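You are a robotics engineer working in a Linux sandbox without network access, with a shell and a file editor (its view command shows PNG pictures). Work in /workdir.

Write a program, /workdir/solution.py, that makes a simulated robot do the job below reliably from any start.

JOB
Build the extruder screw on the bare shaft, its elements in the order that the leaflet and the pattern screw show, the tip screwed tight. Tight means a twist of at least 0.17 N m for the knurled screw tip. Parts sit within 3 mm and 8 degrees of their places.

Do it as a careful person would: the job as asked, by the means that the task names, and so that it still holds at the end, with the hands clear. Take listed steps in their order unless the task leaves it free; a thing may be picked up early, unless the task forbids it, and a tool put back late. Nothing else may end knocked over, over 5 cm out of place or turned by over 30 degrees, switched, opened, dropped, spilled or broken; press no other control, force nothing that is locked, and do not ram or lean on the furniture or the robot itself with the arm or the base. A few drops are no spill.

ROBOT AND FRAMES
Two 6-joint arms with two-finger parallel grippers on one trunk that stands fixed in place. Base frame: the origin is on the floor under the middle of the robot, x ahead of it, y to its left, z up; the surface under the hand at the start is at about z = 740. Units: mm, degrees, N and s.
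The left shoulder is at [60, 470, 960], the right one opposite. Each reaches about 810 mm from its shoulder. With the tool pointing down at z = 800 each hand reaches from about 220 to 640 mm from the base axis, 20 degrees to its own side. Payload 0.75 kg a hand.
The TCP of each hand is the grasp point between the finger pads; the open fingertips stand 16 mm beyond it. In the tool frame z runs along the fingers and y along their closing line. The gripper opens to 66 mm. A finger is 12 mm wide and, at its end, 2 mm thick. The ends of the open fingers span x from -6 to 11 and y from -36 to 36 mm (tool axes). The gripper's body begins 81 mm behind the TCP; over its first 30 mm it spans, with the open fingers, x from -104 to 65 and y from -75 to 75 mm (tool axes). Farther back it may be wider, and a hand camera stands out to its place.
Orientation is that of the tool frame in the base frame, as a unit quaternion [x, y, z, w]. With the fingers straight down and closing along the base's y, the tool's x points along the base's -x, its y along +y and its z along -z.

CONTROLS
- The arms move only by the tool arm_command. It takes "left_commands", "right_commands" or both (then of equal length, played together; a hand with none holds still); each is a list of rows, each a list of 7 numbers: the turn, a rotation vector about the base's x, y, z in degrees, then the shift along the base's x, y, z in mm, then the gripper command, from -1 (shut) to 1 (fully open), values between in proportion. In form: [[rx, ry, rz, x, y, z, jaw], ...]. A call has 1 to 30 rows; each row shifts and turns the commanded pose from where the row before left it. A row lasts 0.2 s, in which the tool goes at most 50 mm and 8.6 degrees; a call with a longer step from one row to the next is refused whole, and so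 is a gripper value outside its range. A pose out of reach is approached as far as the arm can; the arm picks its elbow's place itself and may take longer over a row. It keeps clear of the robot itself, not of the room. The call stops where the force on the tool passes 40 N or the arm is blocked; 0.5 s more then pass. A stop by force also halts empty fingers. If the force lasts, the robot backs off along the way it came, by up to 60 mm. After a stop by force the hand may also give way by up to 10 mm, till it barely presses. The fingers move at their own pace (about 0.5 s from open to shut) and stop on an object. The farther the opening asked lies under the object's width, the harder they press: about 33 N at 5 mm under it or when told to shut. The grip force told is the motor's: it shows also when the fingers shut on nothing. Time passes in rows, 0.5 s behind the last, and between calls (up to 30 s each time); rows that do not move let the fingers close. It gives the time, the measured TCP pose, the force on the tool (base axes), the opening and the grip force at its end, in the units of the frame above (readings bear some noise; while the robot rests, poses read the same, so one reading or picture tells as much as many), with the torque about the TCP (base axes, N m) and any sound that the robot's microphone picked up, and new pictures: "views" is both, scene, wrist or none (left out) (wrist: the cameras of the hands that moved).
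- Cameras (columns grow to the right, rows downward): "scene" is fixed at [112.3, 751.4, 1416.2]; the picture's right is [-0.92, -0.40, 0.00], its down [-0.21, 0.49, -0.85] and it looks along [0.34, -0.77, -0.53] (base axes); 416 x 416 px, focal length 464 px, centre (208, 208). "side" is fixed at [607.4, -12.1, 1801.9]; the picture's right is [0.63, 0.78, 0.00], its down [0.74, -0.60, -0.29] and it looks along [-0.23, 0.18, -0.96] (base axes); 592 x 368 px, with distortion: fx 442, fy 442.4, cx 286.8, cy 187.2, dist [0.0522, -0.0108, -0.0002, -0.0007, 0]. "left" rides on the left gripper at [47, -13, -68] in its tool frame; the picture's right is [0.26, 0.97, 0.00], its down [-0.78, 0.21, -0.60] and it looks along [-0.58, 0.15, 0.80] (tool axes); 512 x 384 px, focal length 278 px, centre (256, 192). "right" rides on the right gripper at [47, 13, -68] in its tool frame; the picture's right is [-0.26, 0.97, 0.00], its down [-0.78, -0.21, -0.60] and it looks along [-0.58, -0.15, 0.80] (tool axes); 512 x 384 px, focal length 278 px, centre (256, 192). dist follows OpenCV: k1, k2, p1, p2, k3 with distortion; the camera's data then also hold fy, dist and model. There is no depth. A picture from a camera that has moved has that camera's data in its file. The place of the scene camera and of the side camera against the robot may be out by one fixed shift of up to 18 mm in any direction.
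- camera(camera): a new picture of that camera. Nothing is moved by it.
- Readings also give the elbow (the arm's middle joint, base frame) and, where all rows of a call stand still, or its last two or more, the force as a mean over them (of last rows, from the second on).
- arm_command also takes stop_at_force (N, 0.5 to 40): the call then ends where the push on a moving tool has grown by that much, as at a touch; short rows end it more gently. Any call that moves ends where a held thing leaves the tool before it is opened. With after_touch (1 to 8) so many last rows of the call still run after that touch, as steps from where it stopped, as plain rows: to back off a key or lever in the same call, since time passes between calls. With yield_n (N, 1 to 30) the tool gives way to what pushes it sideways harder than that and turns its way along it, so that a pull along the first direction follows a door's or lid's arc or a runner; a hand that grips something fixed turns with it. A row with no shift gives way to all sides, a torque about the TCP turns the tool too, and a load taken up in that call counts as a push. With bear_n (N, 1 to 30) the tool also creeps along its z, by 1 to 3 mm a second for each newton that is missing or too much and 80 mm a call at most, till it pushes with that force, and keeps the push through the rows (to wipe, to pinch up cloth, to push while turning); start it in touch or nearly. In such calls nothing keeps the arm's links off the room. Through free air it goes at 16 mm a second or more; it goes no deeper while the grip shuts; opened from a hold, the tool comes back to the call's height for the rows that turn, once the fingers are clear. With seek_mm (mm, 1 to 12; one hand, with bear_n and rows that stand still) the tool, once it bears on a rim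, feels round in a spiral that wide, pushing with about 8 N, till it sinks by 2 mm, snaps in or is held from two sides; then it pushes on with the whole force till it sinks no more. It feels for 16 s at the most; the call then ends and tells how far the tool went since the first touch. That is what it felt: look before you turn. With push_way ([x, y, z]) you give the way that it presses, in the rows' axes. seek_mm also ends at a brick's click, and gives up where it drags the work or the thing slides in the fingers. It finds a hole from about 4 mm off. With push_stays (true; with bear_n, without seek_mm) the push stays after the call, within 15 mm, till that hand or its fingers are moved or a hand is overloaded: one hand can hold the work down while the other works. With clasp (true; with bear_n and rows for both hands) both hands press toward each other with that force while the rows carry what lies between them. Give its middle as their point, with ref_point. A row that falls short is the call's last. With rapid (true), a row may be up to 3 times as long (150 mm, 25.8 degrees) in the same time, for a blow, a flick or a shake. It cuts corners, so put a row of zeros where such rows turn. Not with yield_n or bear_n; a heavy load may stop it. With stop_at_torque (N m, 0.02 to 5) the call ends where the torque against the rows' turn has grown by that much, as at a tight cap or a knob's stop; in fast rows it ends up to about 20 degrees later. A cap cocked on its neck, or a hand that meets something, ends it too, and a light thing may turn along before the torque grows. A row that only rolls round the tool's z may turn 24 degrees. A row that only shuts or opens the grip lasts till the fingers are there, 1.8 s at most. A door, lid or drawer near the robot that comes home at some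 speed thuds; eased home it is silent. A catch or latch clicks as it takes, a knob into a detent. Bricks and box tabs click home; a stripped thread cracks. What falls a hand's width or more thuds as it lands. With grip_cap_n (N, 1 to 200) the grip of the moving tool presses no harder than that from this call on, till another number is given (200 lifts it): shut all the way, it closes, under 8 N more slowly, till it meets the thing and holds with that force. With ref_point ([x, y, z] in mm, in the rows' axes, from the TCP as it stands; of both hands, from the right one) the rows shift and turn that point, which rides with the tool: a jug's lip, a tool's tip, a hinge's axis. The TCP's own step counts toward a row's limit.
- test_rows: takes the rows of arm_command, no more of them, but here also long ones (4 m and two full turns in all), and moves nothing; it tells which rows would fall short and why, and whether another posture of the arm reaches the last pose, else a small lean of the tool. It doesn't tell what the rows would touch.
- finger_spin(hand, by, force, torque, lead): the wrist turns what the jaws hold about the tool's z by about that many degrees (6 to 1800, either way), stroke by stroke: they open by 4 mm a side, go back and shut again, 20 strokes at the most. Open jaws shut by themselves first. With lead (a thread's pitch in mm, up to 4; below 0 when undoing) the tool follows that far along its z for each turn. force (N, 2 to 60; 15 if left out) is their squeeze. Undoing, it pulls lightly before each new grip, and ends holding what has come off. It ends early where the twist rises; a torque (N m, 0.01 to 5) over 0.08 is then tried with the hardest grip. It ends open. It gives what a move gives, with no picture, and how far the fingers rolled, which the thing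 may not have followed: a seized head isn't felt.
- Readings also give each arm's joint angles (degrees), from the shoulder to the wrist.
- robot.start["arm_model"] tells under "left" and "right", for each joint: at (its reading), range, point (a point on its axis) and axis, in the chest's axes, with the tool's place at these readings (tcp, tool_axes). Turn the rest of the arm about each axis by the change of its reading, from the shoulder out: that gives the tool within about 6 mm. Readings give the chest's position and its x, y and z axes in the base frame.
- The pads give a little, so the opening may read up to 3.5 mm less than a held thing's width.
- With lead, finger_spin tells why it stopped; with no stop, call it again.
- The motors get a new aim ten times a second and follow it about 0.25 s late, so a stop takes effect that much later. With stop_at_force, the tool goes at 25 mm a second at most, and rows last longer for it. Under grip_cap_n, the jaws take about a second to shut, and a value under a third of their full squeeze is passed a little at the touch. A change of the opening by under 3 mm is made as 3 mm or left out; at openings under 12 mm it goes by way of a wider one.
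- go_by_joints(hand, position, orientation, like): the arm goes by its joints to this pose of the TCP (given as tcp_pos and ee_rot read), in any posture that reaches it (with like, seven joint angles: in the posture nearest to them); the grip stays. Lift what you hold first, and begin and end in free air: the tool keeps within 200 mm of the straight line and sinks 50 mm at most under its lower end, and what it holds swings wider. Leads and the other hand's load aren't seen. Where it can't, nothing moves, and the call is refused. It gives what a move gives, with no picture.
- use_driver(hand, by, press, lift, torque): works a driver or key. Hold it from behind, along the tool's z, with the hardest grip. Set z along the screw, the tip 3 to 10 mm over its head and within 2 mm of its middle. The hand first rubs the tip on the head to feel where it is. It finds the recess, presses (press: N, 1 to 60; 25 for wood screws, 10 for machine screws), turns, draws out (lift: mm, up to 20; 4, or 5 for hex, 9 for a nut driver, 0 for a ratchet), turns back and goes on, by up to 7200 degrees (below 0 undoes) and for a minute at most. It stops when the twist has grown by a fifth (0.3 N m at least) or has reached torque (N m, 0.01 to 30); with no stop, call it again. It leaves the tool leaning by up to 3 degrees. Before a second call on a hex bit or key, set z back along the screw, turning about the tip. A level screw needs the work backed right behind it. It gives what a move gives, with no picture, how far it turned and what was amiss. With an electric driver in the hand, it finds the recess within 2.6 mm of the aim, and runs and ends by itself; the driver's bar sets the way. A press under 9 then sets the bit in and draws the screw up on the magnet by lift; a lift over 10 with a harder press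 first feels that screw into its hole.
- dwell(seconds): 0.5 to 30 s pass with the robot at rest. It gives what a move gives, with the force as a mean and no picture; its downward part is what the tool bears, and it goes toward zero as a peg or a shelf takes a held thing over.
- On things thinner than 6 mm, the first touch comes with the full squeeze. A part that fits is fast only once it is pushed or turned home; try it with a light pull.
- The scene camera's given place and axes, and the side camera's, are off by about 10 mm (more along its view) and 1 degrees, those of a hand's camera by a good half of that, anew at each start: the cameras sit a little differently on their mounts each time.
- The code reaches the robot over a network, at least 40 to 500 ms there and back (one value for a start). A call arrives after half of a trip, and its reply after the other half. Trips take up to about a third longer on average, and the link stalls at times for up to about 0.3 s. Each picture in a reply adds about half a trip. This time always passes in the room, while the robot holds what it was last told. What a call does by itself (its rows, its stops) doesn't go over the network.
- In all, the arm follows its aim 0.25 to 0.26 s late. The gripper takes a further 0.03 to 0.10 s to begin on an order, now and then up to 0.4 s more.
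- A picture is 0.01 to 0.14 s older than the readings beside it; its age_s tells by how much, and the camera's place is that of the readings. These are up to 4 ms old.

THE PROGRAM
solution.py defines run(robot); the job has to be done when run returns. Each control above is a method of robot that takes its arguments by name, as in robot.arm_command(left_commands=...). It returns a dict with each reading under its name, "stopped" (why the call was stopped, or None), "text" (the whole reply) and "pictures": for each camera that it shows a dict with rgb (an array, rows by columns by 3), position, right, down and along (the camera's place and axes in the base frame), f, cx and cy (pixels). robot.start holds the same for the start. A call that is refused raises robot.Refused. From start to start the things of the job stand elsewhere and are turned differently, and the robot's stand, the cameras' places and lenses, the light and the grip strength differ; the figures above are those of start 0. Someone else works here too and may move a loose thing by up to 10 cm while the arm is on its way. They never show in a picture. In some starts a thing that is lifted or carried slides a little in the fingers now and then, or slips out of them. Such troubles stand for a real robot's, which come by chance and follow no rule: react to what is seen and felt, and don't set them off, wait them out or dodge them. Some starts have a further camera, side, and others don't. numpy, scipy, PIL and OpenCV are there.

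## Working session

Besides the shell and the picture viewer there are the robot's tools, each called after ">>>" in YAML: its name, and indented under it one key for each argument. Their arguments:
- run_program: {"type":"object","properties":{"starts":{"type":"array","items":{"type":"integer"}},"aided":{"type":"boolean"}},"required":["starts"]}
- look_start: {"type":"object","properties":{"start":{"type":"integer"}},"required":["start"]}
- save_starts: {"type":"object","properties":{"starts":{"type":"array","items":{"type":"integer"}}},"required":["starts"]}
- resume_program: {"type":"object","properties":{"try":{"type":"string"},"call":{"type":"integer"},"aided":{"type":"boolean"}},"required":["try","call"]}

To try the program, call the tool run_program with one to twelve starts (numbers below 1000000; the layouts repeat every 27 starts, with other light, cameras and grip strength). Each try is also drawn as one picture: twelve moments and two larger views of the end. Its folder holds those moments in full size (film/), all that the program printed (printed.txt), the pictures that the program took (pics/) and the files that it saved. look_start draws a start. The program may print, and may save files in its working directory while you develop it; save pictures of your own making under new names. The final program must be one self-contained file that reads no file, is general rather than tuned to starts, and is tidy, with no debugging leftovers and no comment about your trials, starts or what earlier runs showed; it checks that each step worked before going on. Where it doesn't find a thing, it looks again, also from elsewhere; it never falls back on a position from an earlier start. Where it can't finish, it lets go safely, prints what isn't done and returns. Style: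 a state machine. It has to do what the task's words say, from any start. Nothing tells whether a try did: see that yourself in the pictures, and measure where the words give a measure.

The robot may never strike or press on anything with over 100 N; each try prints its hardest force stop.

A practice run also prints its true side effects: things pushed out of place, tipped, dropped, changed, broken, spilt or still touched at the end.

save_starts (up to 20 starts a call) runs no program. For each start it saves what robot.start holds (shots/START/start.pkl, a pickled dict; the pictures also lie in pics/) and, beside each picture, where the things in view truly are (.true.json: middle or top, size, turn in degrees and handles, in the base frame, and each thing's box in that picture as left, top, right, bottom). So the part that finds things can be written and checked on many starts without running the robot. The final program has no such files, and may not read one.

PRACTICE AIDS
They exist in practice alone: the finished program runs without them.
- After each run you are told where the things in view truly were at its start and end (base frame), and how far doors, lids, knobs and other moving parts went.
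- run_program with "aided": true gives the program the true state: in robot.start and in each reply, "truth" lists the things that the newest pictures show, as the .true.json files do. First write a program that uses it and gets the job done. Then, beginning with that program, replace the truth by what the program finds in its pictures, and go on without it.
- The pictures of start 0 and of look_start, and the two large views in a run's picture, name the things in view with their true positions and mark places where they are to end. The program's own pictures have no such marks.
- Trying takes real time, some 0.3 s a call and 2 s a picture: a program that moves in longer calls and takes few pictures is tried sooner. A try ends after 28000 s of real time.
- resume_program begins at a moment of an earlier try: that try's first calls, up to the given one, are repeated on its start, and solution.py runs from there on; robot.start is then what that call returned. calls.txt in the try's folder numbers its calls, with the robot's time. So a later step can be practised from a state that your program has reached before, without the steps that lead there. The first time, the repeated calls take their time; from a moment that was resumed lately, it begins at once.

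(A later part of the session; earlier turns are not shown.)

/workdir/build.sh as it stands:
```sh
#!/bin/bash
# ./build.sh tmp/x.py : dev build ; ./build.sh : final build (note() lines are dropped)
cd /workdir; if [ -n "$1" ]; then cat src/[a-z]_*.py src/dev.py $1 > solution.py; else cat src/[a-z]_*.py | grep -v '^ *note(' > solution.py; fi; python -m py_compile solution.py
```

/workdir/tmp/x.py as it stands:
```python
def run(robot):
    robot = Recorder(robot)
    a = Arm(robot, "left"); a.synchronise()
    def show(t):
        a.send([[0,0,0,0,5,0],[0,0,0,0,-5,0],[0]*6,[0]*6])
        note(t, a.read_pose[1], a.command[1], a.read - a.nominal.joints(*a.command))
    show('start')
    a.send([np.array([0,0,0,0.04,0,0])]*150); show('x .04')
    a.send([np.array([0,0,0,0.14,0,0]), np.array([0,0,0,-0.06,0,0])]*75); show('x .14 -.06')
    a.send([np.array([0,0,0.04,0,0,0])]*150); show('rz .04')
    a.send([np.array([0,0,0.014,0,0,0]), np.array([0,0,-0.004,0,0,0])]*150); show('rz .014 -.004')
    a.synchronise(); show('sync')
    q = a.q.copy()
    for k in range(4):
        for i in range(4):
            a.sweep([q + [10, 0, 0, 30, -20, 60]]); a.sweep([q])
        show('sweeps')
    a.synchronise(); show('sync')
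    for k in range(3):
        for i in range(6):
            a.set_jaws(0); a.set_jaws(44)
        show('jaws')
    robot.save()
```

```bash
cd /workdir && cat src/i_parts.py src/n_hand.py src/o_turn.py src/dev.py tmp/job.py tmp/r.sh
```

```text
# ---------------------------------------------------------------- finding the loose parts

CELL = 2.0
BENCH_GRID = np.stack(np.meshgrid(np.arange(150, 850, CELL), np.arange(-800, 800, CELL), [TABLE + 10], indexing="ij"), -1)[:, :, 0]


def disc_mean(image, outer, inner=0.0):
    reach = int(outer / CELL)
    radius = np.hypot(*np.mgrid[-reach:reach + 1, -reach:reach + 1]) * CELL
    kernel = ((radius <= outer) & (radius >= inner)).astype(np.float32)
    return cv2.filter2D(image.astype(np.float32), -1, kernel / kernel.sum(), borderType=cv2.BORDER_CONSTANT)


def well_seen(view, points, mask):
    """Which points a view shows from near enough and steeply enough."""
    away = points - view.eye
    return (view.sample(mask, view.project(points)) > 0.99) & (norm(away) < 640) & (-away[..., 2] > 0.5 * norm(away))


def bench_maps(view, mask):
    """Maps of the bench from one view: where it is seen, where it is plain, and where a small thing stands."""
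    pixels = view.project(BENCH_GRID)
    valid = well_seen(view, BENCH_GRID, mask)
    products = np.stack([(a * b).mean(-1) for a, b in ((view.slope_x, view.slope_x), (view.slope_y, view.slope_y),
                                                       (view.slope_x, view.slope_y))], -1)
    power = products[..., :1] + products[..., 1:2]
    products /= power + 16 * max(np.median(power[view.open > 0]), 1.6e-5)
    products = view.sample(cv2.GaussianBlur(products, (0, 0), 1.5), pixels) * valid[..., None]
    tint = view.sample(view.shade, pixels) - np.log(bench_white(view) + 18)
    plain = valid & (products[..., :2].sum(-1) < 0.35) & (tint.mean(-1) > -0.55) & (np.ptp(tint, axis=-1) < 0.12)

    def crossed(mean):
        return mean[..., 0] + mean[..., 1] - np.hypot(mean[..., 0] - mean[..., 1], 2 * mean[..., 2])

    around = np.maximum(disc_mean(valid, 34, 24), 0.01)
    spot = crossed(disc_mean(products, 16)) - crossed(disc_mean(products, 34, 24)) / around
    calm = np.clip(disc_mean(plain, 34, 24) / around / 0.3, 0, 1)
    return (disc_mean(valid, 16) > 0.85) & (around > 0.35), plain, spot * calm


def find_spots(maps):
    """Places where the views agree on a small thing, the clearest first."""
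    seen = sum(valid.astype(np.float32) for valid, _ in maps)
    spot = cv2.GaussianBlur(sum(valid * spot for valid, spot in maps) / np.maximum(seen, 1), (0, 0), 1.5)
    peaks = (spot == cv2.dilate(spot, np.ones((15, 15), np.uint8))) & (spot > 0.14)
    return sorted(zip(BENCH_GRID[peaks], spot[peaks]), key=lambda found: -found[1])


def lies(axes):
    return abs(axes[2, 2]) < 0.5


def yaw_of(axes):
    """Which way a standing part's bore is long, or which way a lying part's axis points."""
    return heading(axes[:, 2 if lies(axes) else 0])


def resting_place(kind, axes, place):
    return np.r_[place[:2], TABLE + (12.3 if lies(axes) else HEIGHTS[kind] / 2)]


def resting_axes(kind, lying):
    period = {"tip": 1, "mixer": 45}.get(kind, 180)
    if not lying:
        return [rz(yaw) for yaw in range(0, period, 9)]
    return [rz(yaw) @ ry(90) @ rz(roll) for yaw in range(0, 360 if kind == "tip" else 180, 12)
            for roll in range(0, period, period // 6 + 8)]


def fit_part(view, kind, attitudes, place, reach):
    """The best fit of a part that rests on the bench near a place, in about one of these attitudes."""
    fits = sorted((Fit(view, SHAPES[kind], axes, resting_place(kind, axes, place)).search(reach)
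                   for axes in attitudes), key=lambda fit: -fit.score)
    return max((fit.refine([8 if lies(fit.axes) else 0.5, 0.5, 5, 2, 2, 1.5], frame=rz(yaw_of(fit.axes)))
                for fit in fits[:4]), key=lambda fit: fit.score * (fit.seen > 0.6))


def kinds_of_colour(colour):
    """Brass and copper stand out from the grey kinds; the colour is relative to the bench's."""
    red, green, blue = np.asarray(colour) + 0.01
    if red < 1.6 * blue:
        return "feed", "metering", "mixer", "tip"
    return ("reverse",) if red > 1.62 * green else ("kneading",)


def likeness(kind, fit):
    """How well a fitted shape's edges and the colour inside them go with a kind; elements seldom lie."""
    view = fit.view
    inside = np.vstack([skin.reshape(-1, 3) for skin, _ in fit.shape.skins])[::7] * 0.7 @ fit.axes.T + fit.place
    colour = np.median(view.sample(view.rgb, view.project(inside)), axis=0) / bench_white(view)
    seldom = kind != "tip" and lies(fit.axes)
    return fit.score * (fit.seen > 0.6) - 0.15 * (kind not in kinds_of_colour(colour)) - 0.06 * seldom


def guesses(view, place):
    """The best fit near a place for each kind, standing and lying; a first round finds the part's middle."""
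    for reach in (24, 12):
        found = [(kind, fit_part(view, kind, resting_axes(kind, lying), place, reach))
                 for kind in SHAPES for lying in (False, True) if not lying or kind == "tip" or reach == 12]
        found.sort(key=lambda guess: -likeness(*guess))
        place = np.median([fit.place for _, fit in found[:3]], axis=0)
    return found


def judge(found, views):
    """The guess that goes best with all views, its likeness, and its lead over other kinds and postures."""
    rated = [(np.mean([likeness(kind, fit if view is fit.view else fit_part(view, kind, [fit.axes], fit.place, 5))
                       for view in views]), kind, fit) for kind, fit in found]
    value, kind, fit = max(rated, key=lambda guess: guess[0])
    rivals = [rival for rival, name, other in rated if (name, lies(other.axes)) != (kind, lies(fit.axes))]
    return kind, fit, value, value - max(rivals)


def bore_scores(view, axes, place):
    """The mixer's teeth repeat every 45 degrees: how well its bore's edges go with each of the four turns."""
    scores = []
    for yaw in (0, 45, 90, 135):
        points, pixels, normals = Fit(view, SHAPES["mixer"], axes @ rz(yaw), place).outline()
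        near = norm(((points - place) @ axes)[:, :2]) < 7.2
        offset, weight = view.match(pixels[near], normals[near], 1.5)
        scores.append((weight * np.exp(-offset ** 2)).sum() / max(near.sum(), 1))
    return np.array(scores)


# ---------------------------------------------------------------- a part in the fingers

class Grip:
    """A part that an arm holds, with its pose in the tool frame."""

    def __init__(self, arm, kind, axes, place):
        self.arm, self.kind = arm, kind
        self.failures = 0
        self.keep(axes, place)

    def keep(self, axes, place):
        """Take a pose in the base frame, less what the flat pads don't allow."""
        tool, tcp = self.arm.pose
        axes, place = tool.T @ axes, (place - tcp) @ tool
        self.axes = straightened(axes, axes[:, 2] * [1, 0, 1])
        self.place = self.arm.load = place * [1, 0, 1]

    @property
    def pose(self):
        tool, tcp = self.arm.pose
        return tool @ self.axes, tcp + tool @ self.place

    @property
    def foot(self):
        """The middle of the part's underside."""
        axes, place = self.pose
        return place - HEIGHTS[self.kind] / 2 * axes[:, 2]

    @property
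    def holds(self):
        return self.arm.jaw < 0 and 9 < self.arm.gap < 34

    def make_sure(self):
        if not self.holds:
            raise Trouble(f"the {self.kind} is not in the fingers")

    def tool_for(self, axes, foot):
        """The tool's pose that gives the part this attitude and underside."""
        tool = axes @ self.axes.T
        return tool, foot + HEIGHTS[self.kind] / 2 * axes[..., 2] - tool @ self.place

    def depth(self, tool):
        """How far the part reaches below the TCP when the tool has this attitude."""
        rise = abs((tool @ self.axes)[2, 2])
        return HEIGHTS[self.kind] / 2 * rise + 12.3 * np.sqrt(max(1 - rise ** 2, 0)) - (tool @ self.place)[2]

    def measure(self, view):
        """Find the part between the fingers, also where it has slid to, and hide it from other fits."""
        self.make_sure()
        (axes, place), closing, shape = self.pose, self.arm.pose[0][:, 1], SHAPES[self.kind]
        frame = np.array([np.cross(closing, axes[:, 2]), closing, axes[:, 2]]).T
        spread = [0.5, 1.5, 4, 1.0, 0.4, 1.0]
        fit = Fit(view, shape, axes, place).refine(spread, frame=frame)
        slid = sorted((Fit(view, shape, turn(frame @ [0, tilt, spin]) @ axes, place).search(7, level=False)
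                       for tilt in range(-24, 25, 8) for spin in ((0,) if self.kind == "tip" else (-12, 0, 12))),
                      key=lambda other: -other.score)
        for other in slid[:5]:
            other.place -= closing * ((other.place - place) @ closing)
            other.refine([0.5, 4, 5, 3, 0.4, 3], (4, 3, 2.5, 2, 1.5, 1.5), frame)
        best = max(slid[:5], key=lambda other: other.score)
        note("grip", self.kind, round(fit.score, 2), round(best.score, 2), round(fit.seen, 2), (fit.place - place) @ frame, turn_of(fit.axes @ axes.T) @ frame, (best.place - place) @ frame, turn_of(best.axes @ axes.T) @ frame)
        if best.score > fit.score + 0.06:
            fit = best
        if fit.score > 0.25:
            self.keep(fit.axes, fit.place)
        axes, place = self.pose
        half = HEIGHTS[self.kind] / 2 + 0.5
        hide_hull(view.open, view, post_points((0, 0), -half, half, 14) @ axes.T + place)
        view.maps = None
        return fit.score > 0.25


# ---------------------------------------------------------------- turning the tip

class Turner:
    """Turns the tip in strokes of a leaning hand, with the fingertips just above the top element.

    The wrist's torque reading is too rough to tell when the tip is tight. The fingers tell it: at about twice
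    the twist asked for they slip, and the knurl then pries them apart.
    """

    def __init__(self, bench, arm, lean, first, span):
        self.bench, self.arm, self.lean = bench, arm, lean
        self.azimuths = first - np.arange(0, span + 1, 10)
        self.pad = np.r_[bench.stud[:2], SCREWING_LEVEL]
        self.allowance = np.zeros(3)

    def pose(self, azimuth, back=0):
        tool = hand_attitude(azimuth, self.lean)
        return tool, self.pad - tool @ PAD - back * way_in(tool)

    def swing(self, start, end):
        tools, tcps = self.pose(np.linspace(start, end, int(abs(end - start) / 6) + 2))
        path = self.arm.linkage.joints(tools, tcps + self.allowance)
        self.arm.follow(path[1:], path[0], learn=False)

    def sight(self):
        """Aim by a picture of the tip and the element under it, and give the gap between them."""
        view, kind = self.bench.picture(self.arm), self.bench.stack[-2]
        seat = self.pad - (SCREWING_LEVEL - SHAFT_TOP) * UP
        tip = Fit(view, SHAPES["tip"], np.eye(3), seat + (HEIGHTS["tip"] / 2 + 3) * UP).search(6, level=False)
        tip.refine([0.3, 0.3, 0.01, 1, 1, 1])
        top = Fit(view, SHAPES[kind], rz(90) @ self.bench.shaft.axes, seat - HEIGHTS[kind] / 2 * UP).search(4, level=False)
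        top.refine([0.3, 0.3, 4, 1, 1, 1])
        gap = tip.place[2] - top.place[2] - (HEIGHTS["tip"] + HEIGHTS[kind]) / 2
        note("sight tip", round(tip.score, 2), round(top.score, 2), tip.place, top.place, round(gap, 2), truly(self.bench.robot, "tip"))
        if min(tip.score, top.score) < 0.25:
            return None
        self.pad = np.r_[tip.place[:2], top.place[2] + HEIGHTS[kind] / 2 + SCREWING_LEVEL - SHAFT_TOP]
        return gap

    def approach(self):
        """Bring the open fingers round the tip and look at it from both ends of the stroke."""
        arm, first, last = self.arm, self.azimuths[0], self.azimuths[-1]
        arm.set_jaws(OPEN_GAP)
        self.bench.travel(arm, arm.linkage.joints(*self.pose(last, 40)))
        arm.settle(*self.pose(last), 1.5, 2, step=10)
        gaps = [self.sight()]
        self.swing(last, first)
        if gaps + [self.sight()] == [None, None]:
            raise Trouble("the tip is not seen between the fingers")

    def take_hold(self):
        """Grip at the right height: lower, the fingers would catch the element; higher, they would slip too soon."""
        arm, first = self.arm, self.azimuths[0]
        for count in range(10):
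            miss = arm.tcp - self.pose(first)[1]
            self.allowance -= 0.6 * miss
            if abs(miss[2]) < 1.1 and norm(miss) < 2.5:
                arm.set_jaws(0)
                note("hold", count, miss, self.allowance, arm.gap)
                if not 20 < arm.gap < 26:
                    raise Trouble("the tip is not between the fingers")
                return
            note("miss", miss)
            self.swing(first, first - 30)
            self.swing(first - 30, first)
        raise Trouble("the hand doesn't settle at the tip")

    def stroke(self):
        """Grip, turn clockwise, let go and swing back; gives the angle turned and whether the fingers slipped."""
        arm, gaps, slipped = self.arm, [], False
        self.take_hold()
        for start, end in zip(self.azimuths, self.azimuths[1:]):
            gaps.append(arm.gap)
            self.swing(start, end)
            slipped = arm.gap > min(gaps) + 0.25
            if slipped:
                break
        note("stroke", np.array(gaps + [arm.gap]), slipped, arm.tcp - self.pose(end)[1], truly(self.bench.robot, "tip"))
        arm.set_jaws(OPEN_GAP)
        self.swing(end, self.azimuths[0])
        return self.azimuths[0] - end, slipped

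    def leave(self):
        self.arm.glide(*self.pose(self.azimuths[0], 40))


import pickle, time
np.set_printoptions(precision=2, suppress=True, linewidth=200)
_OUT = []
def note(*a):
    if not _OUT: _OUT.append(open("out.txt", "w"))
    _OUT[0].write(" ".join(str(x) for x in a) + "\n"); _OUT[0].flush()
class Recorder:
    def __init__(s, robot): s.r = robot; s.start = robot.start; s.Refused = robot.Refused; s.log = []; s.truth = robot.start.get('truth'); s.n = 0
    def __getattr__(s, name):
        f = getattr(s.r, name)
        def call(**k):
            s.n += 1
            r = f(**k); s.log.append((name, k, r))
            if r.get('truth'): s.truth = r['truth']
            return r
        return call
    def save(s): pickle.dump((s.start, s.log), open('log.pkl', 'wb'))
import io, zlib, os
def checkpoint(job, state, folder='.'):
    class P(pickle.Pickler):
        def persistent_id(s, o):
            if o is job.robot: return 'robot'
            if isinstance(o, type) and o.__module__ == __name__: return 'class ' + o.__name__
            if o is job.bench.maps or o is job.bench.surveys: return 'list'
    b = io.BytesIO(); P(b).dump((job, state.__name__)); os.makedirs(folder + '/states', exist_ok=True)
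    open(f'{folder}/states/{job.robot.n}.z', 'wb').write(zlib.compress(b.getvalue(), 1))
    return job.robot.n
def restore(path, robot):
    class U(pickle.Unpickler):
        def persistent_load(s, p): return robot if p == 'robot' else [] if p == 'list' else globals()[p[6:]]
        def find_class(s, m, n): return globals()[n] if n in globals() and not m.startswith(('numpy', 'builtins')) else super().find_class(m, n)
    job, name = U(io.BytesIO(zlib.decompress(open(path, 'rb').read()))).load()
    robot.n = int(os.path.basename(path)[:-2])
    return job, getattr(job, name)
def truly(robot, word):
    return [(t['centre'], t.get('tilt'), t.get('yaw')) for t in robot.truth or [] if word in t['name']]
def run(robot):
    robot = Recorder(robot)
    job = Job(robot)
    try: job.run(job.survey)
    finally: robot.save()
#!/bin/bash
# tmp/r.sh RUN N : build a job that resumes from a checkpoint
cat > /workdir/tmp/x.py <<EE
def run(robot):
    robot = Recorder(robot)
    job, state = restore('/workdir/runs/$1/states/$2.z', robot)
    try: job.run(state)
    finally: robot.save()
EE
/workdir/build.sh tmp/x.py
```

```bash
cd /workdir && ./build.sh tmp/job.py && echo ok && df -h /workdir /tmp | cat && du -sh runs
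```

```text
ok
Filesystem      Size  Used Avail Use% Mounted on
/dev/vda        252G  4.0G   78G   5% /
/dev/vda        252G  4.0G   78G   5% /
2.0G	runs
```

>>> run_program:
  starts: [2,4,8,15]
  aided: true

```text
start 2: the program ran to its end; ended at 1983 s after 1107 calls; force stops 0; side effects: none; picture: runs/037_start2/film.png
truly, at the start (base frame, mm): feed element middle [428.0, -79.0, 752.0], turned -94.0 degrees; feed element middle [572.0, 26.0, 752.0], turned 159.0 degrees; metering element middle [521.0, -111.0, 748.0], turned 70.0 degrees; kneading block middle [392.0, -167.0, 750.0], turned 179.0 degrees; kneading block middle [448.0, -157.0, 750.0], turned 46.0 degrees; reverse element middle [507.0, 130.0, 746.0], turned -151.0 degrees; feed element middle [395.0, -224.0, 752.0], turned 23.0 degrees; metering element middle [486.0, 211.0, 748.0], turned 109.0 degrees; toothed mixer middle [483.0, -57.0, 747.0], turned -96.0 degrees; metering element middle [301.0, 107.0, 748.0], turned 168.0 degrees; metering element middle [374.0, 47.0, 748.0], turned -134.0 degrees; knurled screw tip middle [610.0, 175.0, 752.0], turned -65.0 degrees
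truly, at the end (base frame, mm): feed element middle [490.0, 50.0, 776.0], turned -90.0 degrees; feed element middle [490.0, 50.0, 892.0], turned -90.0 degrees; metering element middle [490.0, 50.0, 958.0], turned 90.0 degrees; kneading block middle [490.0, 50.0, 838.0], turned -90.0 degrees; kneading block middle [490.0, 50.0, 858.0], turned 90.0 degrees; reverse element middle [490.0, 50.0, 874.0], turned -90.0 degrees; feed element middle [490.0, 50.0, 800.0], turned -90.0 degrees; metering element middle [490.0, 50.0, 942.0], turned 90.0 degrees; toothed mixer middle [490.0, 50.0, 927.0], turned -90.0 degrees; metering element middle [490.0, 50.0, 820.0], turned -90.0 degrees; metering element middle [490.0, 50.0, 912.0], turned -90.0 degrees; knurled screw tip middle [490.0, 50.0, 980.0], turned 39.0 degrees
check: the tip is not on the stack
thread: the tip's thread doesn't take
thread: the tip's thread doesn't take
The screw is built and its tip is tight.

start 4: the program ran to its end; ended at 2141 s after 991 calls; force stops 0; side effects: none; picture: runs/037_start4/film.png
truly, at the start (base frame, mm): feed element middle [230.0, 60.0, 752.0], turned -110.0 degrees; feed element middle [332.0, -186.0, 752.0], turned 97.0 degrees; metering element middle [201.0, -53.0, 748.0], turned -52.0 degrees; kneading block middle [308.0, 16.0, 750.0], turned 36.0 degrees; kneading block middle [370.0, 53.0, 750.0], turned -160.0 degrees; reverse element middle [474.0, 68.0, 746.0], turned -152.0 degrees; feed element middle [292.0, -124.0, 752.0], turned 145.0 degrees; metering element middle [258.0, 184.0, 748.0], turned 142.0 degrees; toothed mixer middle [487.0, -100.0, 747.0], turned 153.0 degrees; metering element middle [415.0, 139.0, 748.0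], turned -109.0 degrees; metering element middle [330.0, 136.0, 748.0], turned 26.0 degrees; knurled screw tip middle [518.0, -200.0, 752.0], turned -42.0 degrees
truly, at the end (base frame, mm): feed element middle [390.0, -50.0, 892.0], turned -91.0 degrees; feed element middle [390.0, -50.0, 776.0], turned -89.0 degrees; metering element middle [390.0, -50.0, 820.0], turned -90.0 degrees; kneading block middle [390.0, -50.0, 838.0], turned -90.0 degrees; kneading block middle [390.0, -50.0, 858.0], turned -90.0 degrees; reverse element middle [390.0, -50.0, 874.0], turned -90.0 degrees; feed element middle [390.0, -50.0, 800.0], turned -90.0 degrees; metering element middle [390.0, -50.0, 912.0], turned -91.0 degrees; toothed mixer middle [390.0, -50.0, 927.0], turned 89.0 degrees; metering element middle [390.0, -50.0, 942.0], turned -89.0 degrees; metering element middle [390.0, -50.0, 958.0], turned 91.0 degrees; knurled screw tip middle [390.0, -50.0, 980.0], turned 57.0 degrees
pick: left arm: stopped in row 5 (left hand): the held thing left the tool; the commanded pose is now the measured one
The screw is built and its tip is tight.

start 8: the program ran to its end; ended at 2288 s after 1053 calls; force stops 0; side effects: es tip is still touched; picture: runs/037_start8/film.png
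truly, at the start (base frame, mm): feed element middle [500.0, -112.0, 752.0], turned 77.0 degrees; feed element middle [472.0, -287.0, 752.0], turned -137.0 degrees; metering element middle [404.0, -370.0, 748.0], turned -107.0 degrees; kneading block middle [285.0, 136.0, 750.0], turned 138.0 degrees; kneading block middle [264.0, -18.0, 750.0], turned -29.0 degrees; reverse element middle [417.0, -12.0, 746.0], turned 83.0 degrees; feed element middle [317.0, -323.0, 752.0], turned -108.0 degrees; metering element middle [315.0, -154.0, 748.0], turned 147.0 degrees; toothed mixer middle [265.0, -375.0, 747.0], turned -101.0 degrees; metering element middle [518.0, 1.0, 748.0], turned -21.0 degrees; metering element middle [237.0, -159.0, 748.0], turned -143.0 degrees; knurled screw tip middle [327.0, -36.0, 752.0], turned -131.0 degrees
truly, at the end (base frame, mm): feed element middle [390.0, -100.0, 891.0], turned 90.0 degrees; feed element middle [390.0, -100.0, 776.0], turned 90.0 degrees; metering element middle [390.0, -100.0, 820.0], turned 90.0 degrees; kneading block middle [390.0, -100.0, 857.0], turned 90.0 degrees; kneading block middle [390.0, -100.0, 838.0], turned -90.0 degrees; reverse element middle [390.0, -100.0, 873.0], turned -90.0 degrees; feed element middle [390.0, -100.0, 800.0], turned 90.0 degrees; metering element middle [390.0, -100.0, 941.0], turned -89.0 degrees; toothed mixer middle [390.0, -100.0, 926.0], turned 90.0 degrees; metering element middle [390.0, -100.0, 957.0], turned -90.0 degrees; metering element middle [390.0, -100.0, 911.0], turned 91.0 degrees; knurled screw tip middle [-51.0, 106.0, 151.0], turned 179.0 degrees
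thread: right arm: stopped in row 5 (right hand): the held thing left the tool; the commanded pose is now the measured one
pick: the tip is no longer where it was
thread: the tip's thread doesn't take
thread: the tip's thread doesn't take
check: the tip is not on the stack
Not found: tip.
Not done: fit the tip, tighten the tip.

start 15: the program ran to its end; ended at 1709 s after 934 calls; force stops 0; side effects: none; picture: runs/037_start15/film.png
truly, at the start (base frame, mm): feed element middle [386.0, 201.0, 752.0], turned -152.0 degrees; feed element middle [556.0, -287.0, 752.0], turned -106.0 degrees; metering element middle [561.0, 165.0, 748.0], turned 125.0 degrees; kneading block middle [390.0, 119.0, 750.0], turned -153.0 degrees; kneading block middle [351.0, -368.0, 750.0], turned 32.0 degrees; reverse element middle [319.0, 51.0, 746.0], turned -24.0 degrees; feed element middle [320.0, -200.0, 752.0], turned -35.0 degrees; metering element middle [522.0, 10.0, 748.0], turned 85.0 degrees; toothed mixer middle [248.0, 55.0, 747.0], turned 176.0 degrees; metering element middle [321.0, -16.0, 748.0], turned 148.0 degrees; metering element middle [435.0, -113.0, 748.0], turned 11.0 degrees; knurled screw tip middle [553.0, -102.0, 752.0], turned -109.0 degrees
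truly, at the end (base frame, mm): feed element middle [440.0, 0.0, 892.0], turned 89.0 degrees; feed element middle [440.0, 0.0, 800.0], turned -90.0 degrees; metering element middle [440.0, 0.0, 912.0], turned 90.0 degrees; kneading block middle [440.0, 0.0, 858.0], turned 89.0 degrees; kneading block middle [440.0, 0.0, 838.0], turned -90.0 degrees; reverse element middle [440.0, 0.0, 874.0], turned 91.0 degrees; feed element middle [440.0, 0.0, 776.0], turned -90.0 degrees; metering element middle [440.0, 0.0, 958.0], turned 92.0 degrees; toothed mixer middle [440.0, 0.0, 927.0], turned -90.0 degrees; metering element middle [440.0, 0.0, 942.0], turned 90.0 degrees; metering element middle [440.0, 0.0, 820.0], turned 90.0 degrees; knurled screw tip middle [440.0, 0.0, 980.0], turned 139.0 degrees
pick: left arm: stopped in row 6 (left hand): the held thing left the tool; the commanded pose is now the measured one
The screw is built and its tip is tight.
```

```bash
cd /workdir; n=$(grep -n "move .* tip" runs/037_start8/out.txt | head -1 | cut -d: -f1); tail -n +$n runs/037_start8/out.txt | cut -c1-220 | head -150
```

```text
move left tip [325.68 -36.51 752.3 ] [ 0.26 -0.   -0.97] False 11.5 [340.  90. 750.]
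STATE pick 573 75
sight tip 0.21 1.0 [-3.01  0.32  0.04] [ 0.01 -0.07 -0.58]
TROUBLE the tip is no longer where it was
STATE recover 579 75
STATE gather 582 75
inspect [325.68 -36.51 752.3 ] tip True 0.48 0.17 [316.26 -34.8  752.56]
STATE plan 585 77
move left tip [315.23 -36.05 752.3 ] [ 0.26 -0.   -0.97] False 10.7 [340.  90. 750.]
STATE pick 585 78
sight tip 0.58 1.0 [ 1.19  2.03 -0.66] [-0.02 -1.31 -1.14]
sight tip 0.57 1.0 [ 0.73  1.71 -0.29] [-0.1  -2.41 -1.19]
at grasp [-0.1   0.68 -0.04] [ 0.4   0.98 -0.38] [-4.4, 8.5, 3.8]
lifted 22.8
STATE set_down 599 78
grip tip 0.48 0.48 0.7 [ 0.14 -0.2   0.22] [-0.14  1.64  0.22] [ 0.18 -0.21  0.25] [-0.12  1.81  0.38]
STATE gather 608 79
inspect [340.  90. 750.] tip True 0.4 0.19 [338.77  89.29 752.95]
inspect [338.77  89.29 752.95] tip True 0.43 0.17 [338.77  89.29 752.95]
STATE plan 614 83
move left tip [338.9   89.72 752.3 ] [-0.71 -0.   -0.71] False 3.5 None
STATE pick 614 83
sight tip 0.6 1.0 [ 0.48 -0.02  1.1 ] [-0.05  0.26 -0.24]
sight tip 0.62 1.0 [0.49 0.47 0.45] [0.05 0.   0.25]
at grasp [0.5  0.31 0.14] [ 0.15 -0.02  0.35] [6.6, -4.8, -6.7]
lifted 23.0
STATE thread 629 83
grip tip 0.58 0.69 0.63 [ 0.17 -0.28 -0.54] [-0.12 -0.34 -0.04] [ 1.02 -0.15 -1.06] [ 1.03 22.45 -4.34]
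stud True
grip tip 0.61 0.65 0.62 [ 0.11 -0.17 -0.41] [ 0.1  -0.58  0.06] [ 0.25 -0.04 -0.64] [ 0.14  0.66 -0.14]
stud True
shaft [ 389.01 -100.61  750.  ] [-0.95 -0.32 -0.03]
hover [-0.29  1.1   0.45]
lower [ 388.06 -100.93  969.17] [-7.25 17.19 -8.8 ] [2.2, -7.3, 5.8]
lower [380.81 -83.74 957.37] [1.11 0.69 3.33] [8.4, -17.5, 6.7]
lower [381.92 -83.05 968.7 ] [-0.61  0.03  1.19] [-8.6, 16.3, -5.8]
TROUBLE the tip's thread doesn't take
STATE recover 644 84
STATE thread 646 84
grip tip 0.16 0.53 0.61 [-0.35  0.06  0.15] [ 0.05 -0.38  0.02] [ 5.83 -0.49 -1.75] [ -0.6  -15.95  -3.42]
stud True
grip tip 0.5 0.49 0.65 [-0.01 -0.46 -0.31] [-0.13 -0.27 -0.03] [-0.04 -0.24 -1.77] [-0.14 -1.21 -0.26]
stud True
shaft [ 388.94 -100.32  750.  ] [-0.92 -0.07  0.26]
hover [-1.25  1.18  3.77]
lower [ 388.02 -100.39  969.46] [1.26 0.95 3.37] [6.9, -17.9, 5.0]
lower [389.28 -99.44 969.83] [1.26 1.01 3.34] [7.1, -15.6, 3.1]
lower [390.54 -98.43 981.17] [-2.63  0.02  1.26] [-6.0, 11.5, -2.2]
TROUBLE the tip's thread doesn't take
STATE recover 662 85
STATE set_down 664 85
grip tip 0.48 0.49 0.67 [ 0.13 -0.46 -0.19] [-0.08 -0.35 -0.03] [ 0.15 -0.39 -0.93] [-0.06 -0.44 -0.05]
STATE gather 671 85
inspect [338.83  89.76 750.  ] tip True 0.61 0.3 [337.71  87.57 753.02]
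STATE plan 674 86
move left tip [337.51  87.2  752.3 ] [-0.71 -0.   -0.71] False 5.4 None
STATE pick 674 87
sight tip 0.61 1.0 [0.74 0.41 1.17] [-0.14  0.05  0.05]
sight tip 0.61 1.0 [0.34 0.33 0.29] [-0.   -0.11 -0.35]
at grasp [ 0.94  0.03 -0.43] [ 0.16 -0.02  0.31] [-0.7, 0.9, 0.2]
lifted 22.8
STATE thread 689 87
grip tip 0.52 0.69 0.62 [-0.31 -0.44  0.37] [-0.01 -0.82 -0.01] [ 0.12 -0.38 -1.01] [ 1.   22.15 -4.23]
stud True
grip tip 0.66 0.66 0.61 [ 0.19 -0.34 -0.42] [ 0.02 -0.42  0.01] [ 0.18 -0.35 -0.5 ] [ 0.   -0.64  0.  ]
stud True
shaft [ 388.9 -100.3  750. ] [-0.57 -0.24  0.02]
hover [-9.63 18.74 -3.46]
lower [ 388.33 -100.54  969.22] [-8.27 16.26 -7.46] [-5.4, 9.7, 4.2]
lower [380.06 -84.28 958.77] [0.95 0.72 3.26] [8.3, -16.4, 6.3]
lower [381.01 -83.56 970.03] [ 0.98 -0.44 -5.83] [3.2, -7.8, 4.0]
STATE check 706 87
check tip 0.08 [-1.83 -0.06 -0.67]
check tip 0.12 [-0.47 -0.3  -0.9 ]
check tip 0.12 [-0.97 -0.76  0.17]
TROUBLE the tip is not on the stack
STATE recover 717 88
STATE gather 720 88
STATE search 720 88
STATE gather 777 92
STATE search 777 92
STATE gather 831 96
STATE search 831 96
STATE gather 885 100
STATE search 885 100
STATE gather 942 104
STATE search 942 104
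STATE gather 996 109
STATE search 996 109
STATE gather 1050 113
STATE search 1050 113
STATE give_up 1050 113
```

View /workdir/runs/037_start8/film.png

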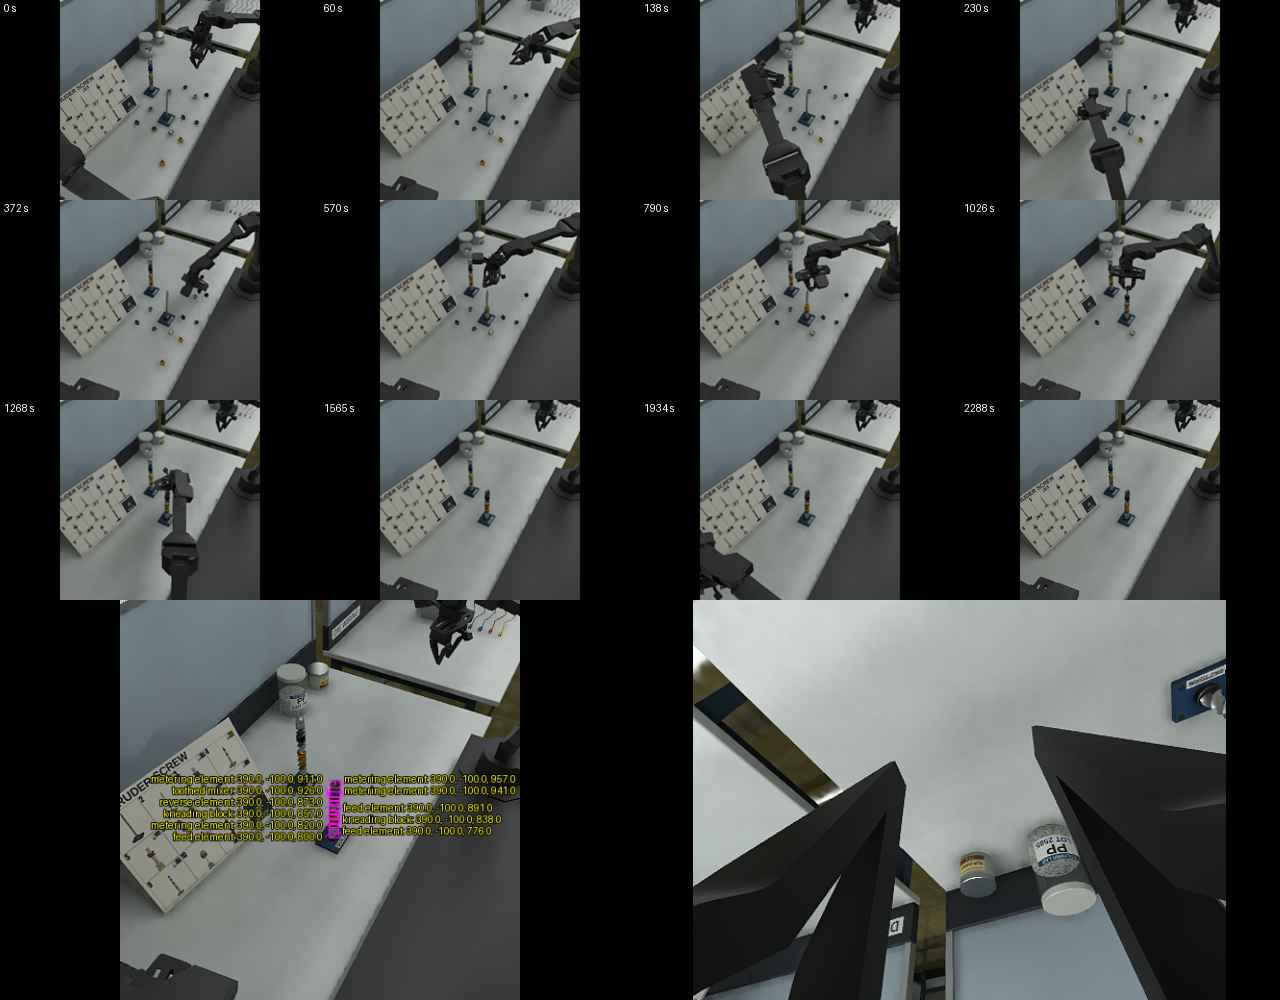

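```bash
cd /workdir && cat dev.py 2>/dev/null | head -120 || ls; cat py
```

```text
import pickle,glob,json,time,sys
def load(*names):
    g={}
    exec(compile(''.join(open(f).read() for f in sorted(glob.glob('/workdir/src/[a-z]_*.py'))),'all','exec'),g)
    return g
open('/workdir/tmp/all.py','w').write(''.join(open(f).read() for f in sorted(glob.glob('/workdir/src/[a-z]_*.py')))+open('/workdir/src/dev.py').read().replace('def note','def note_'))
sys.path.insert(0,'/workdir/tmp')
import builtins; builtins.note=print
from all import *
np.set_printoptions(precision=2,suppress=True,linewidth=200)
LAY=pickle.load(open('/workdir/layouts.pkl','rb'))
def draw(view,items,scale=2,box=None,norm_=True,gamma=1):
    im=view.rgb[...,::-1].astype(np.float32)
    x0,y0,x1,y1=box if box is not None else (0,0,view.width,view.height)
    M=np.array([[scale,0,(0.5-x0)*scale-.5],[0,scale,(0.5-y0)*scale-.5]],np.float32)
    im=cv2.warpAffine(im,M,(int(round((x1-x0)*scale)),int(round((y1-y0)*scale))),flags=cv2.INTER_CUBIC)
    if norm_:
        lo,hi=np.percentile(im,0.5),np.percentile(im,99.5); im=np.clip((im-lo)/(hi-lo+1e-6),0,1)**gamma*255
    im=np.clip(im,0,255).astype(np.uint8)
    cols=[(0,0,255),(0,255,0),(255,0,255),(255,255,0),(0,255,255),(255,128,0),(255,255,255)]
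    for uv,T in items:
        for q,t in zip(np.reshape(uv,(-1,2)),T if np.ndim(T) else [T]*10**5):
            if abs(q).max()<5000: cv2.circle(im,(int(((q[0]-x0+.5)*scale-.5)*8),int(((q[1]-y0+.5)*scale-.5)*8)),8,cols[int(t)%7],-1,cv2.LINE_AA,3)
    return np.ascontiguousarray(im[::-1,::-1])
def label(im,t,y=12):
    cv2.putText(im,str(t),(2,y),0,0.42,(0,0,0),3,cv2.LINE_AA); cv2.putText(im,str(t),(2,y),0,0.42,(255,255,255),1,cv2.LINE_AA); return im
def sheet(ims,cols,out='/workdir/tmp/m.png'):
    h=max(i.shape[0] for i in ims); w=max(i.shape[1] for i in ims); rows=-(-len(ims)//cols)
    S=np.zeros((rows*h,cols*w,3),np.uint8)
    for k,i in enumerate(ims): S[k//cols*h:k//cols*h+i.shape[0],k%cols*w:k%cols*w+i.shape[1]]=i
    cv2.imwrite(out,S)
class Fake:
    def __init__(s,start): s.start=start
def shots(run):
    """(arm, picture, truth) for each wrist picture of a logged run, with the arm's readings as they were"""
    st,log=pickle.load(open(f'/workdir/runs/{run}/log.pkl','rb')); arms={h:Arm(Fake(st),h) for h in ('left','right')}
    for n,k,r in log:
        if 'left_tcp_pos' in r:
            for a in arms.values(): a.take_readings(r)
        if n=='camera' and k['camera'] in arms: yield arms[k['camera']],r['pictures'][k['camera']],r.get('truth')
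def views(run):
    V=[View(p,a) for a,p,t in shots(run)]; arms=[]
    for h in ('left','right'):
        W=[v for v in V if v.arm.name==h]; a=W[0].arm; arms.append(a); O=[v for v in W if v.gap>60][:10]
        a.mount=find_mount(O)[0]
    for v in V: hide_fingers(v.locate())
    return arms,V
def calib(run,verbose=False):
    arms,V=views(run); at=Atlas(arms); plates=[]
    for rep in range(2):
        at.views=[]
        for v in V:
            v.locate()
            for c in blue_patches(v):
                f=fit_plate(v,c)
                if f.score>0.52 and f.seen>0.7:
                    t=[t for t in plates if norm(t.place-f.place)<110]
                    if not t: t=[Thing('plate',rz(heading(f.axes[:,0])),np.r_[f.place[:2],750])]; plates+=t
                    at.add(v,t[0],f)
        at.solve(3,30); at.solve(3)
    for v in V: v.locate()
    plates.sort(key=lambda t:t.place@t.axes[:,0])
    return arms,V,at,plates
KIND={'feed element':'feed','metering element':'metering','kneading block':'kneading','reverse element':'reverse','toothed mixer':'mixer','knurled screw tip':'tip'}
class Replay:
    def __init__(s,run):
        s.start,s.log=pickle.load(open(f'/workdir/runs/{run}/log.pkl','rb')); s.n=0; s.truth=s.start.get('truth'); s.Refused=type('Refused',(Exception,),{})
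    def __getattr__(s,name):
        if name.startswith('__'): raise AttributeError
        def call(**k):
            n,kk,r=s.log[s.n]; s.n+=1
            assert n==name,(n,name,s.n)
            if r.get('truth'): s.truth=r['truth']
            return r
        return call
RUNS=['022_start7','023_start30','023_start37','023_start48','023_start51']
def closeups(run):
    B,S,rec,T0=pickle.load(open(f'/workdir/tmp/cu_{run}.pkl','rb')); V=[]
    for h,read,gap,pic,truth in rec:
        a=B.arms[h=='right']; a.read=read; a.gap=gap; v=View(pic,a).locate(); hide_fingers(v); v.truth=[t for t in truth if t['name'] in KIND]; V.append(v)
    return B,S,V
def true_axes(t):
    if t['tilt']>45: return rz(t['yaw'])@ry(90)
    return rz(t['yaw'])
def aimed(v):
    tool=v.arm.linkage.pose(v.arm.true_of(v.read))[0]; s=tool@unit(np.array([-0.28,0.1*v.arm.side,0.96]))
    p=v.eye+s*(750-v.eye[2])/s[2]
    return min(v.truth,key=lambda t:norm(np.array(t['centre'])-p))
def crop(v,f,size=200,dots=True,mm=24):
    c=v.project(f.place); r=mm*v.scale(f.place)
    return draw(v,[(f.outline()[1],0)] if dots else [],size/(2*r),(c[0]-r,c[1]-r,c[0]+r,c[1]+r))[:size-1,:size-1].copy()
def supervised(run):
    B,S,V=closeups(run); E=pickle.load(open('/workdir/tmp/superr.pkl','rb'))[run]
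    for a,e in zip(B.arms,E): a.correct(e-a.errors)
    B.shaft.place[:2]=E[2]; B.shaft.axes=E[3]
    for v in V: v.locate()
    return B,S,V
STATIONS={0:(390,100),1:(390,190),2:(490,50),3:(390,50),4:(390,-50),5:(440,100),6:(490,0),7:(490,0),8:(390,-50),9:(390,-50),10:(417.7,-133.9,-45),11:(390,0),12:(340,0),13:(440,100),14:(465,-50),15:(440,0),16:(390,0),17:(390,-50),18:(490,50),19:(490,0),20:(390,100),21:(390,50),22:(390,-200),23:(440,170),24:(440,0),25:(490,0),26:(390,-100)}
def fake_bench(L,rng=None):
    st=pickle.load(open(f'/workdir/shots/{L}/start.pkl','rb')); B=Bench(Fake(st)); x,y,yaw=(*STATIONS[L],0)[:3]; R=rz(yaw)
    B.shaft=Thing('plate',R,[x,y,750]); B.pattern=Thing('plate',R,B.shaft.place+R@[180,-140,0]); B.leaflet=Thing('leaflet',R,B.shaft.place+R@[255,130,-10]); B.plates=[B.shaft,B.pattern]
    B.parts=[Thing(KIND[t['name']],true_axes(t),t['centre']) for t in LAY[L] if t['name'] in KIND]
    B.plain=((BENCH_GRID[...,0]>min(p.place[0] for p in B.parts)-20)&(norm(BENCH_GRID-B.shaft.place)<400)).astype(float)
    return B
def lags(run,upto=None):
    """per arm_command call: arm, read joints before/after, commanded joints, way, rows"""
    st,log=pickle.load(open(f'/workdir/runs/{run}/log.pkl','rb')); arms={h:Arm(Fake(st),h) for h in ('left','right')}; out=[]; known=set(); way={h:np.zeros(6) for h in arms}
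    for i,(n,k,r) in enumerate(log[:upto]):
        if n=='go_by_joints':
            a=arms[k['hand']]; a.command=(Rotation.from_quat(k['orientation']).as_matrix(),np.array(k['position'])); a.take_readings(r); known.add(a.name)
        if n=='arm_command':
            h='left' if 'left_commands' in k else 'right'; a=arms[h]; rows=np.array(k[h+'_commands']); q0=a.read.copy(); C=[a.nominal.joints(*a.command)]
            for row in rows:
                a.command=turn(row[:3])@a.command[0],a.command[1]+row[3:6]; C.append(a.nominal.joints(*a.command))
            a.take_readings(r)
            if r['stopped']: a.command=a.read_pose
            if h in known: out.append(dict(i=i+1,h=h,q0=q0,q=a.read.copy(),C=np.array(C),rows=rows,gap=a.gap,arm=a,r=r))
    return out
def trace(run,a,b,word=None,joints=False):
    """calls a..b of a run: believed tcp, and the true pose of the part nearest to it"""
#!/bin/bash
cd /workdir; rm -f tmp/m.png; OMP_NUM_THREADS=1 OPENBLAS_NUM_THREADS=1 PYTHONPATH=/workdir:$PYTHONPATH python "$@"
```

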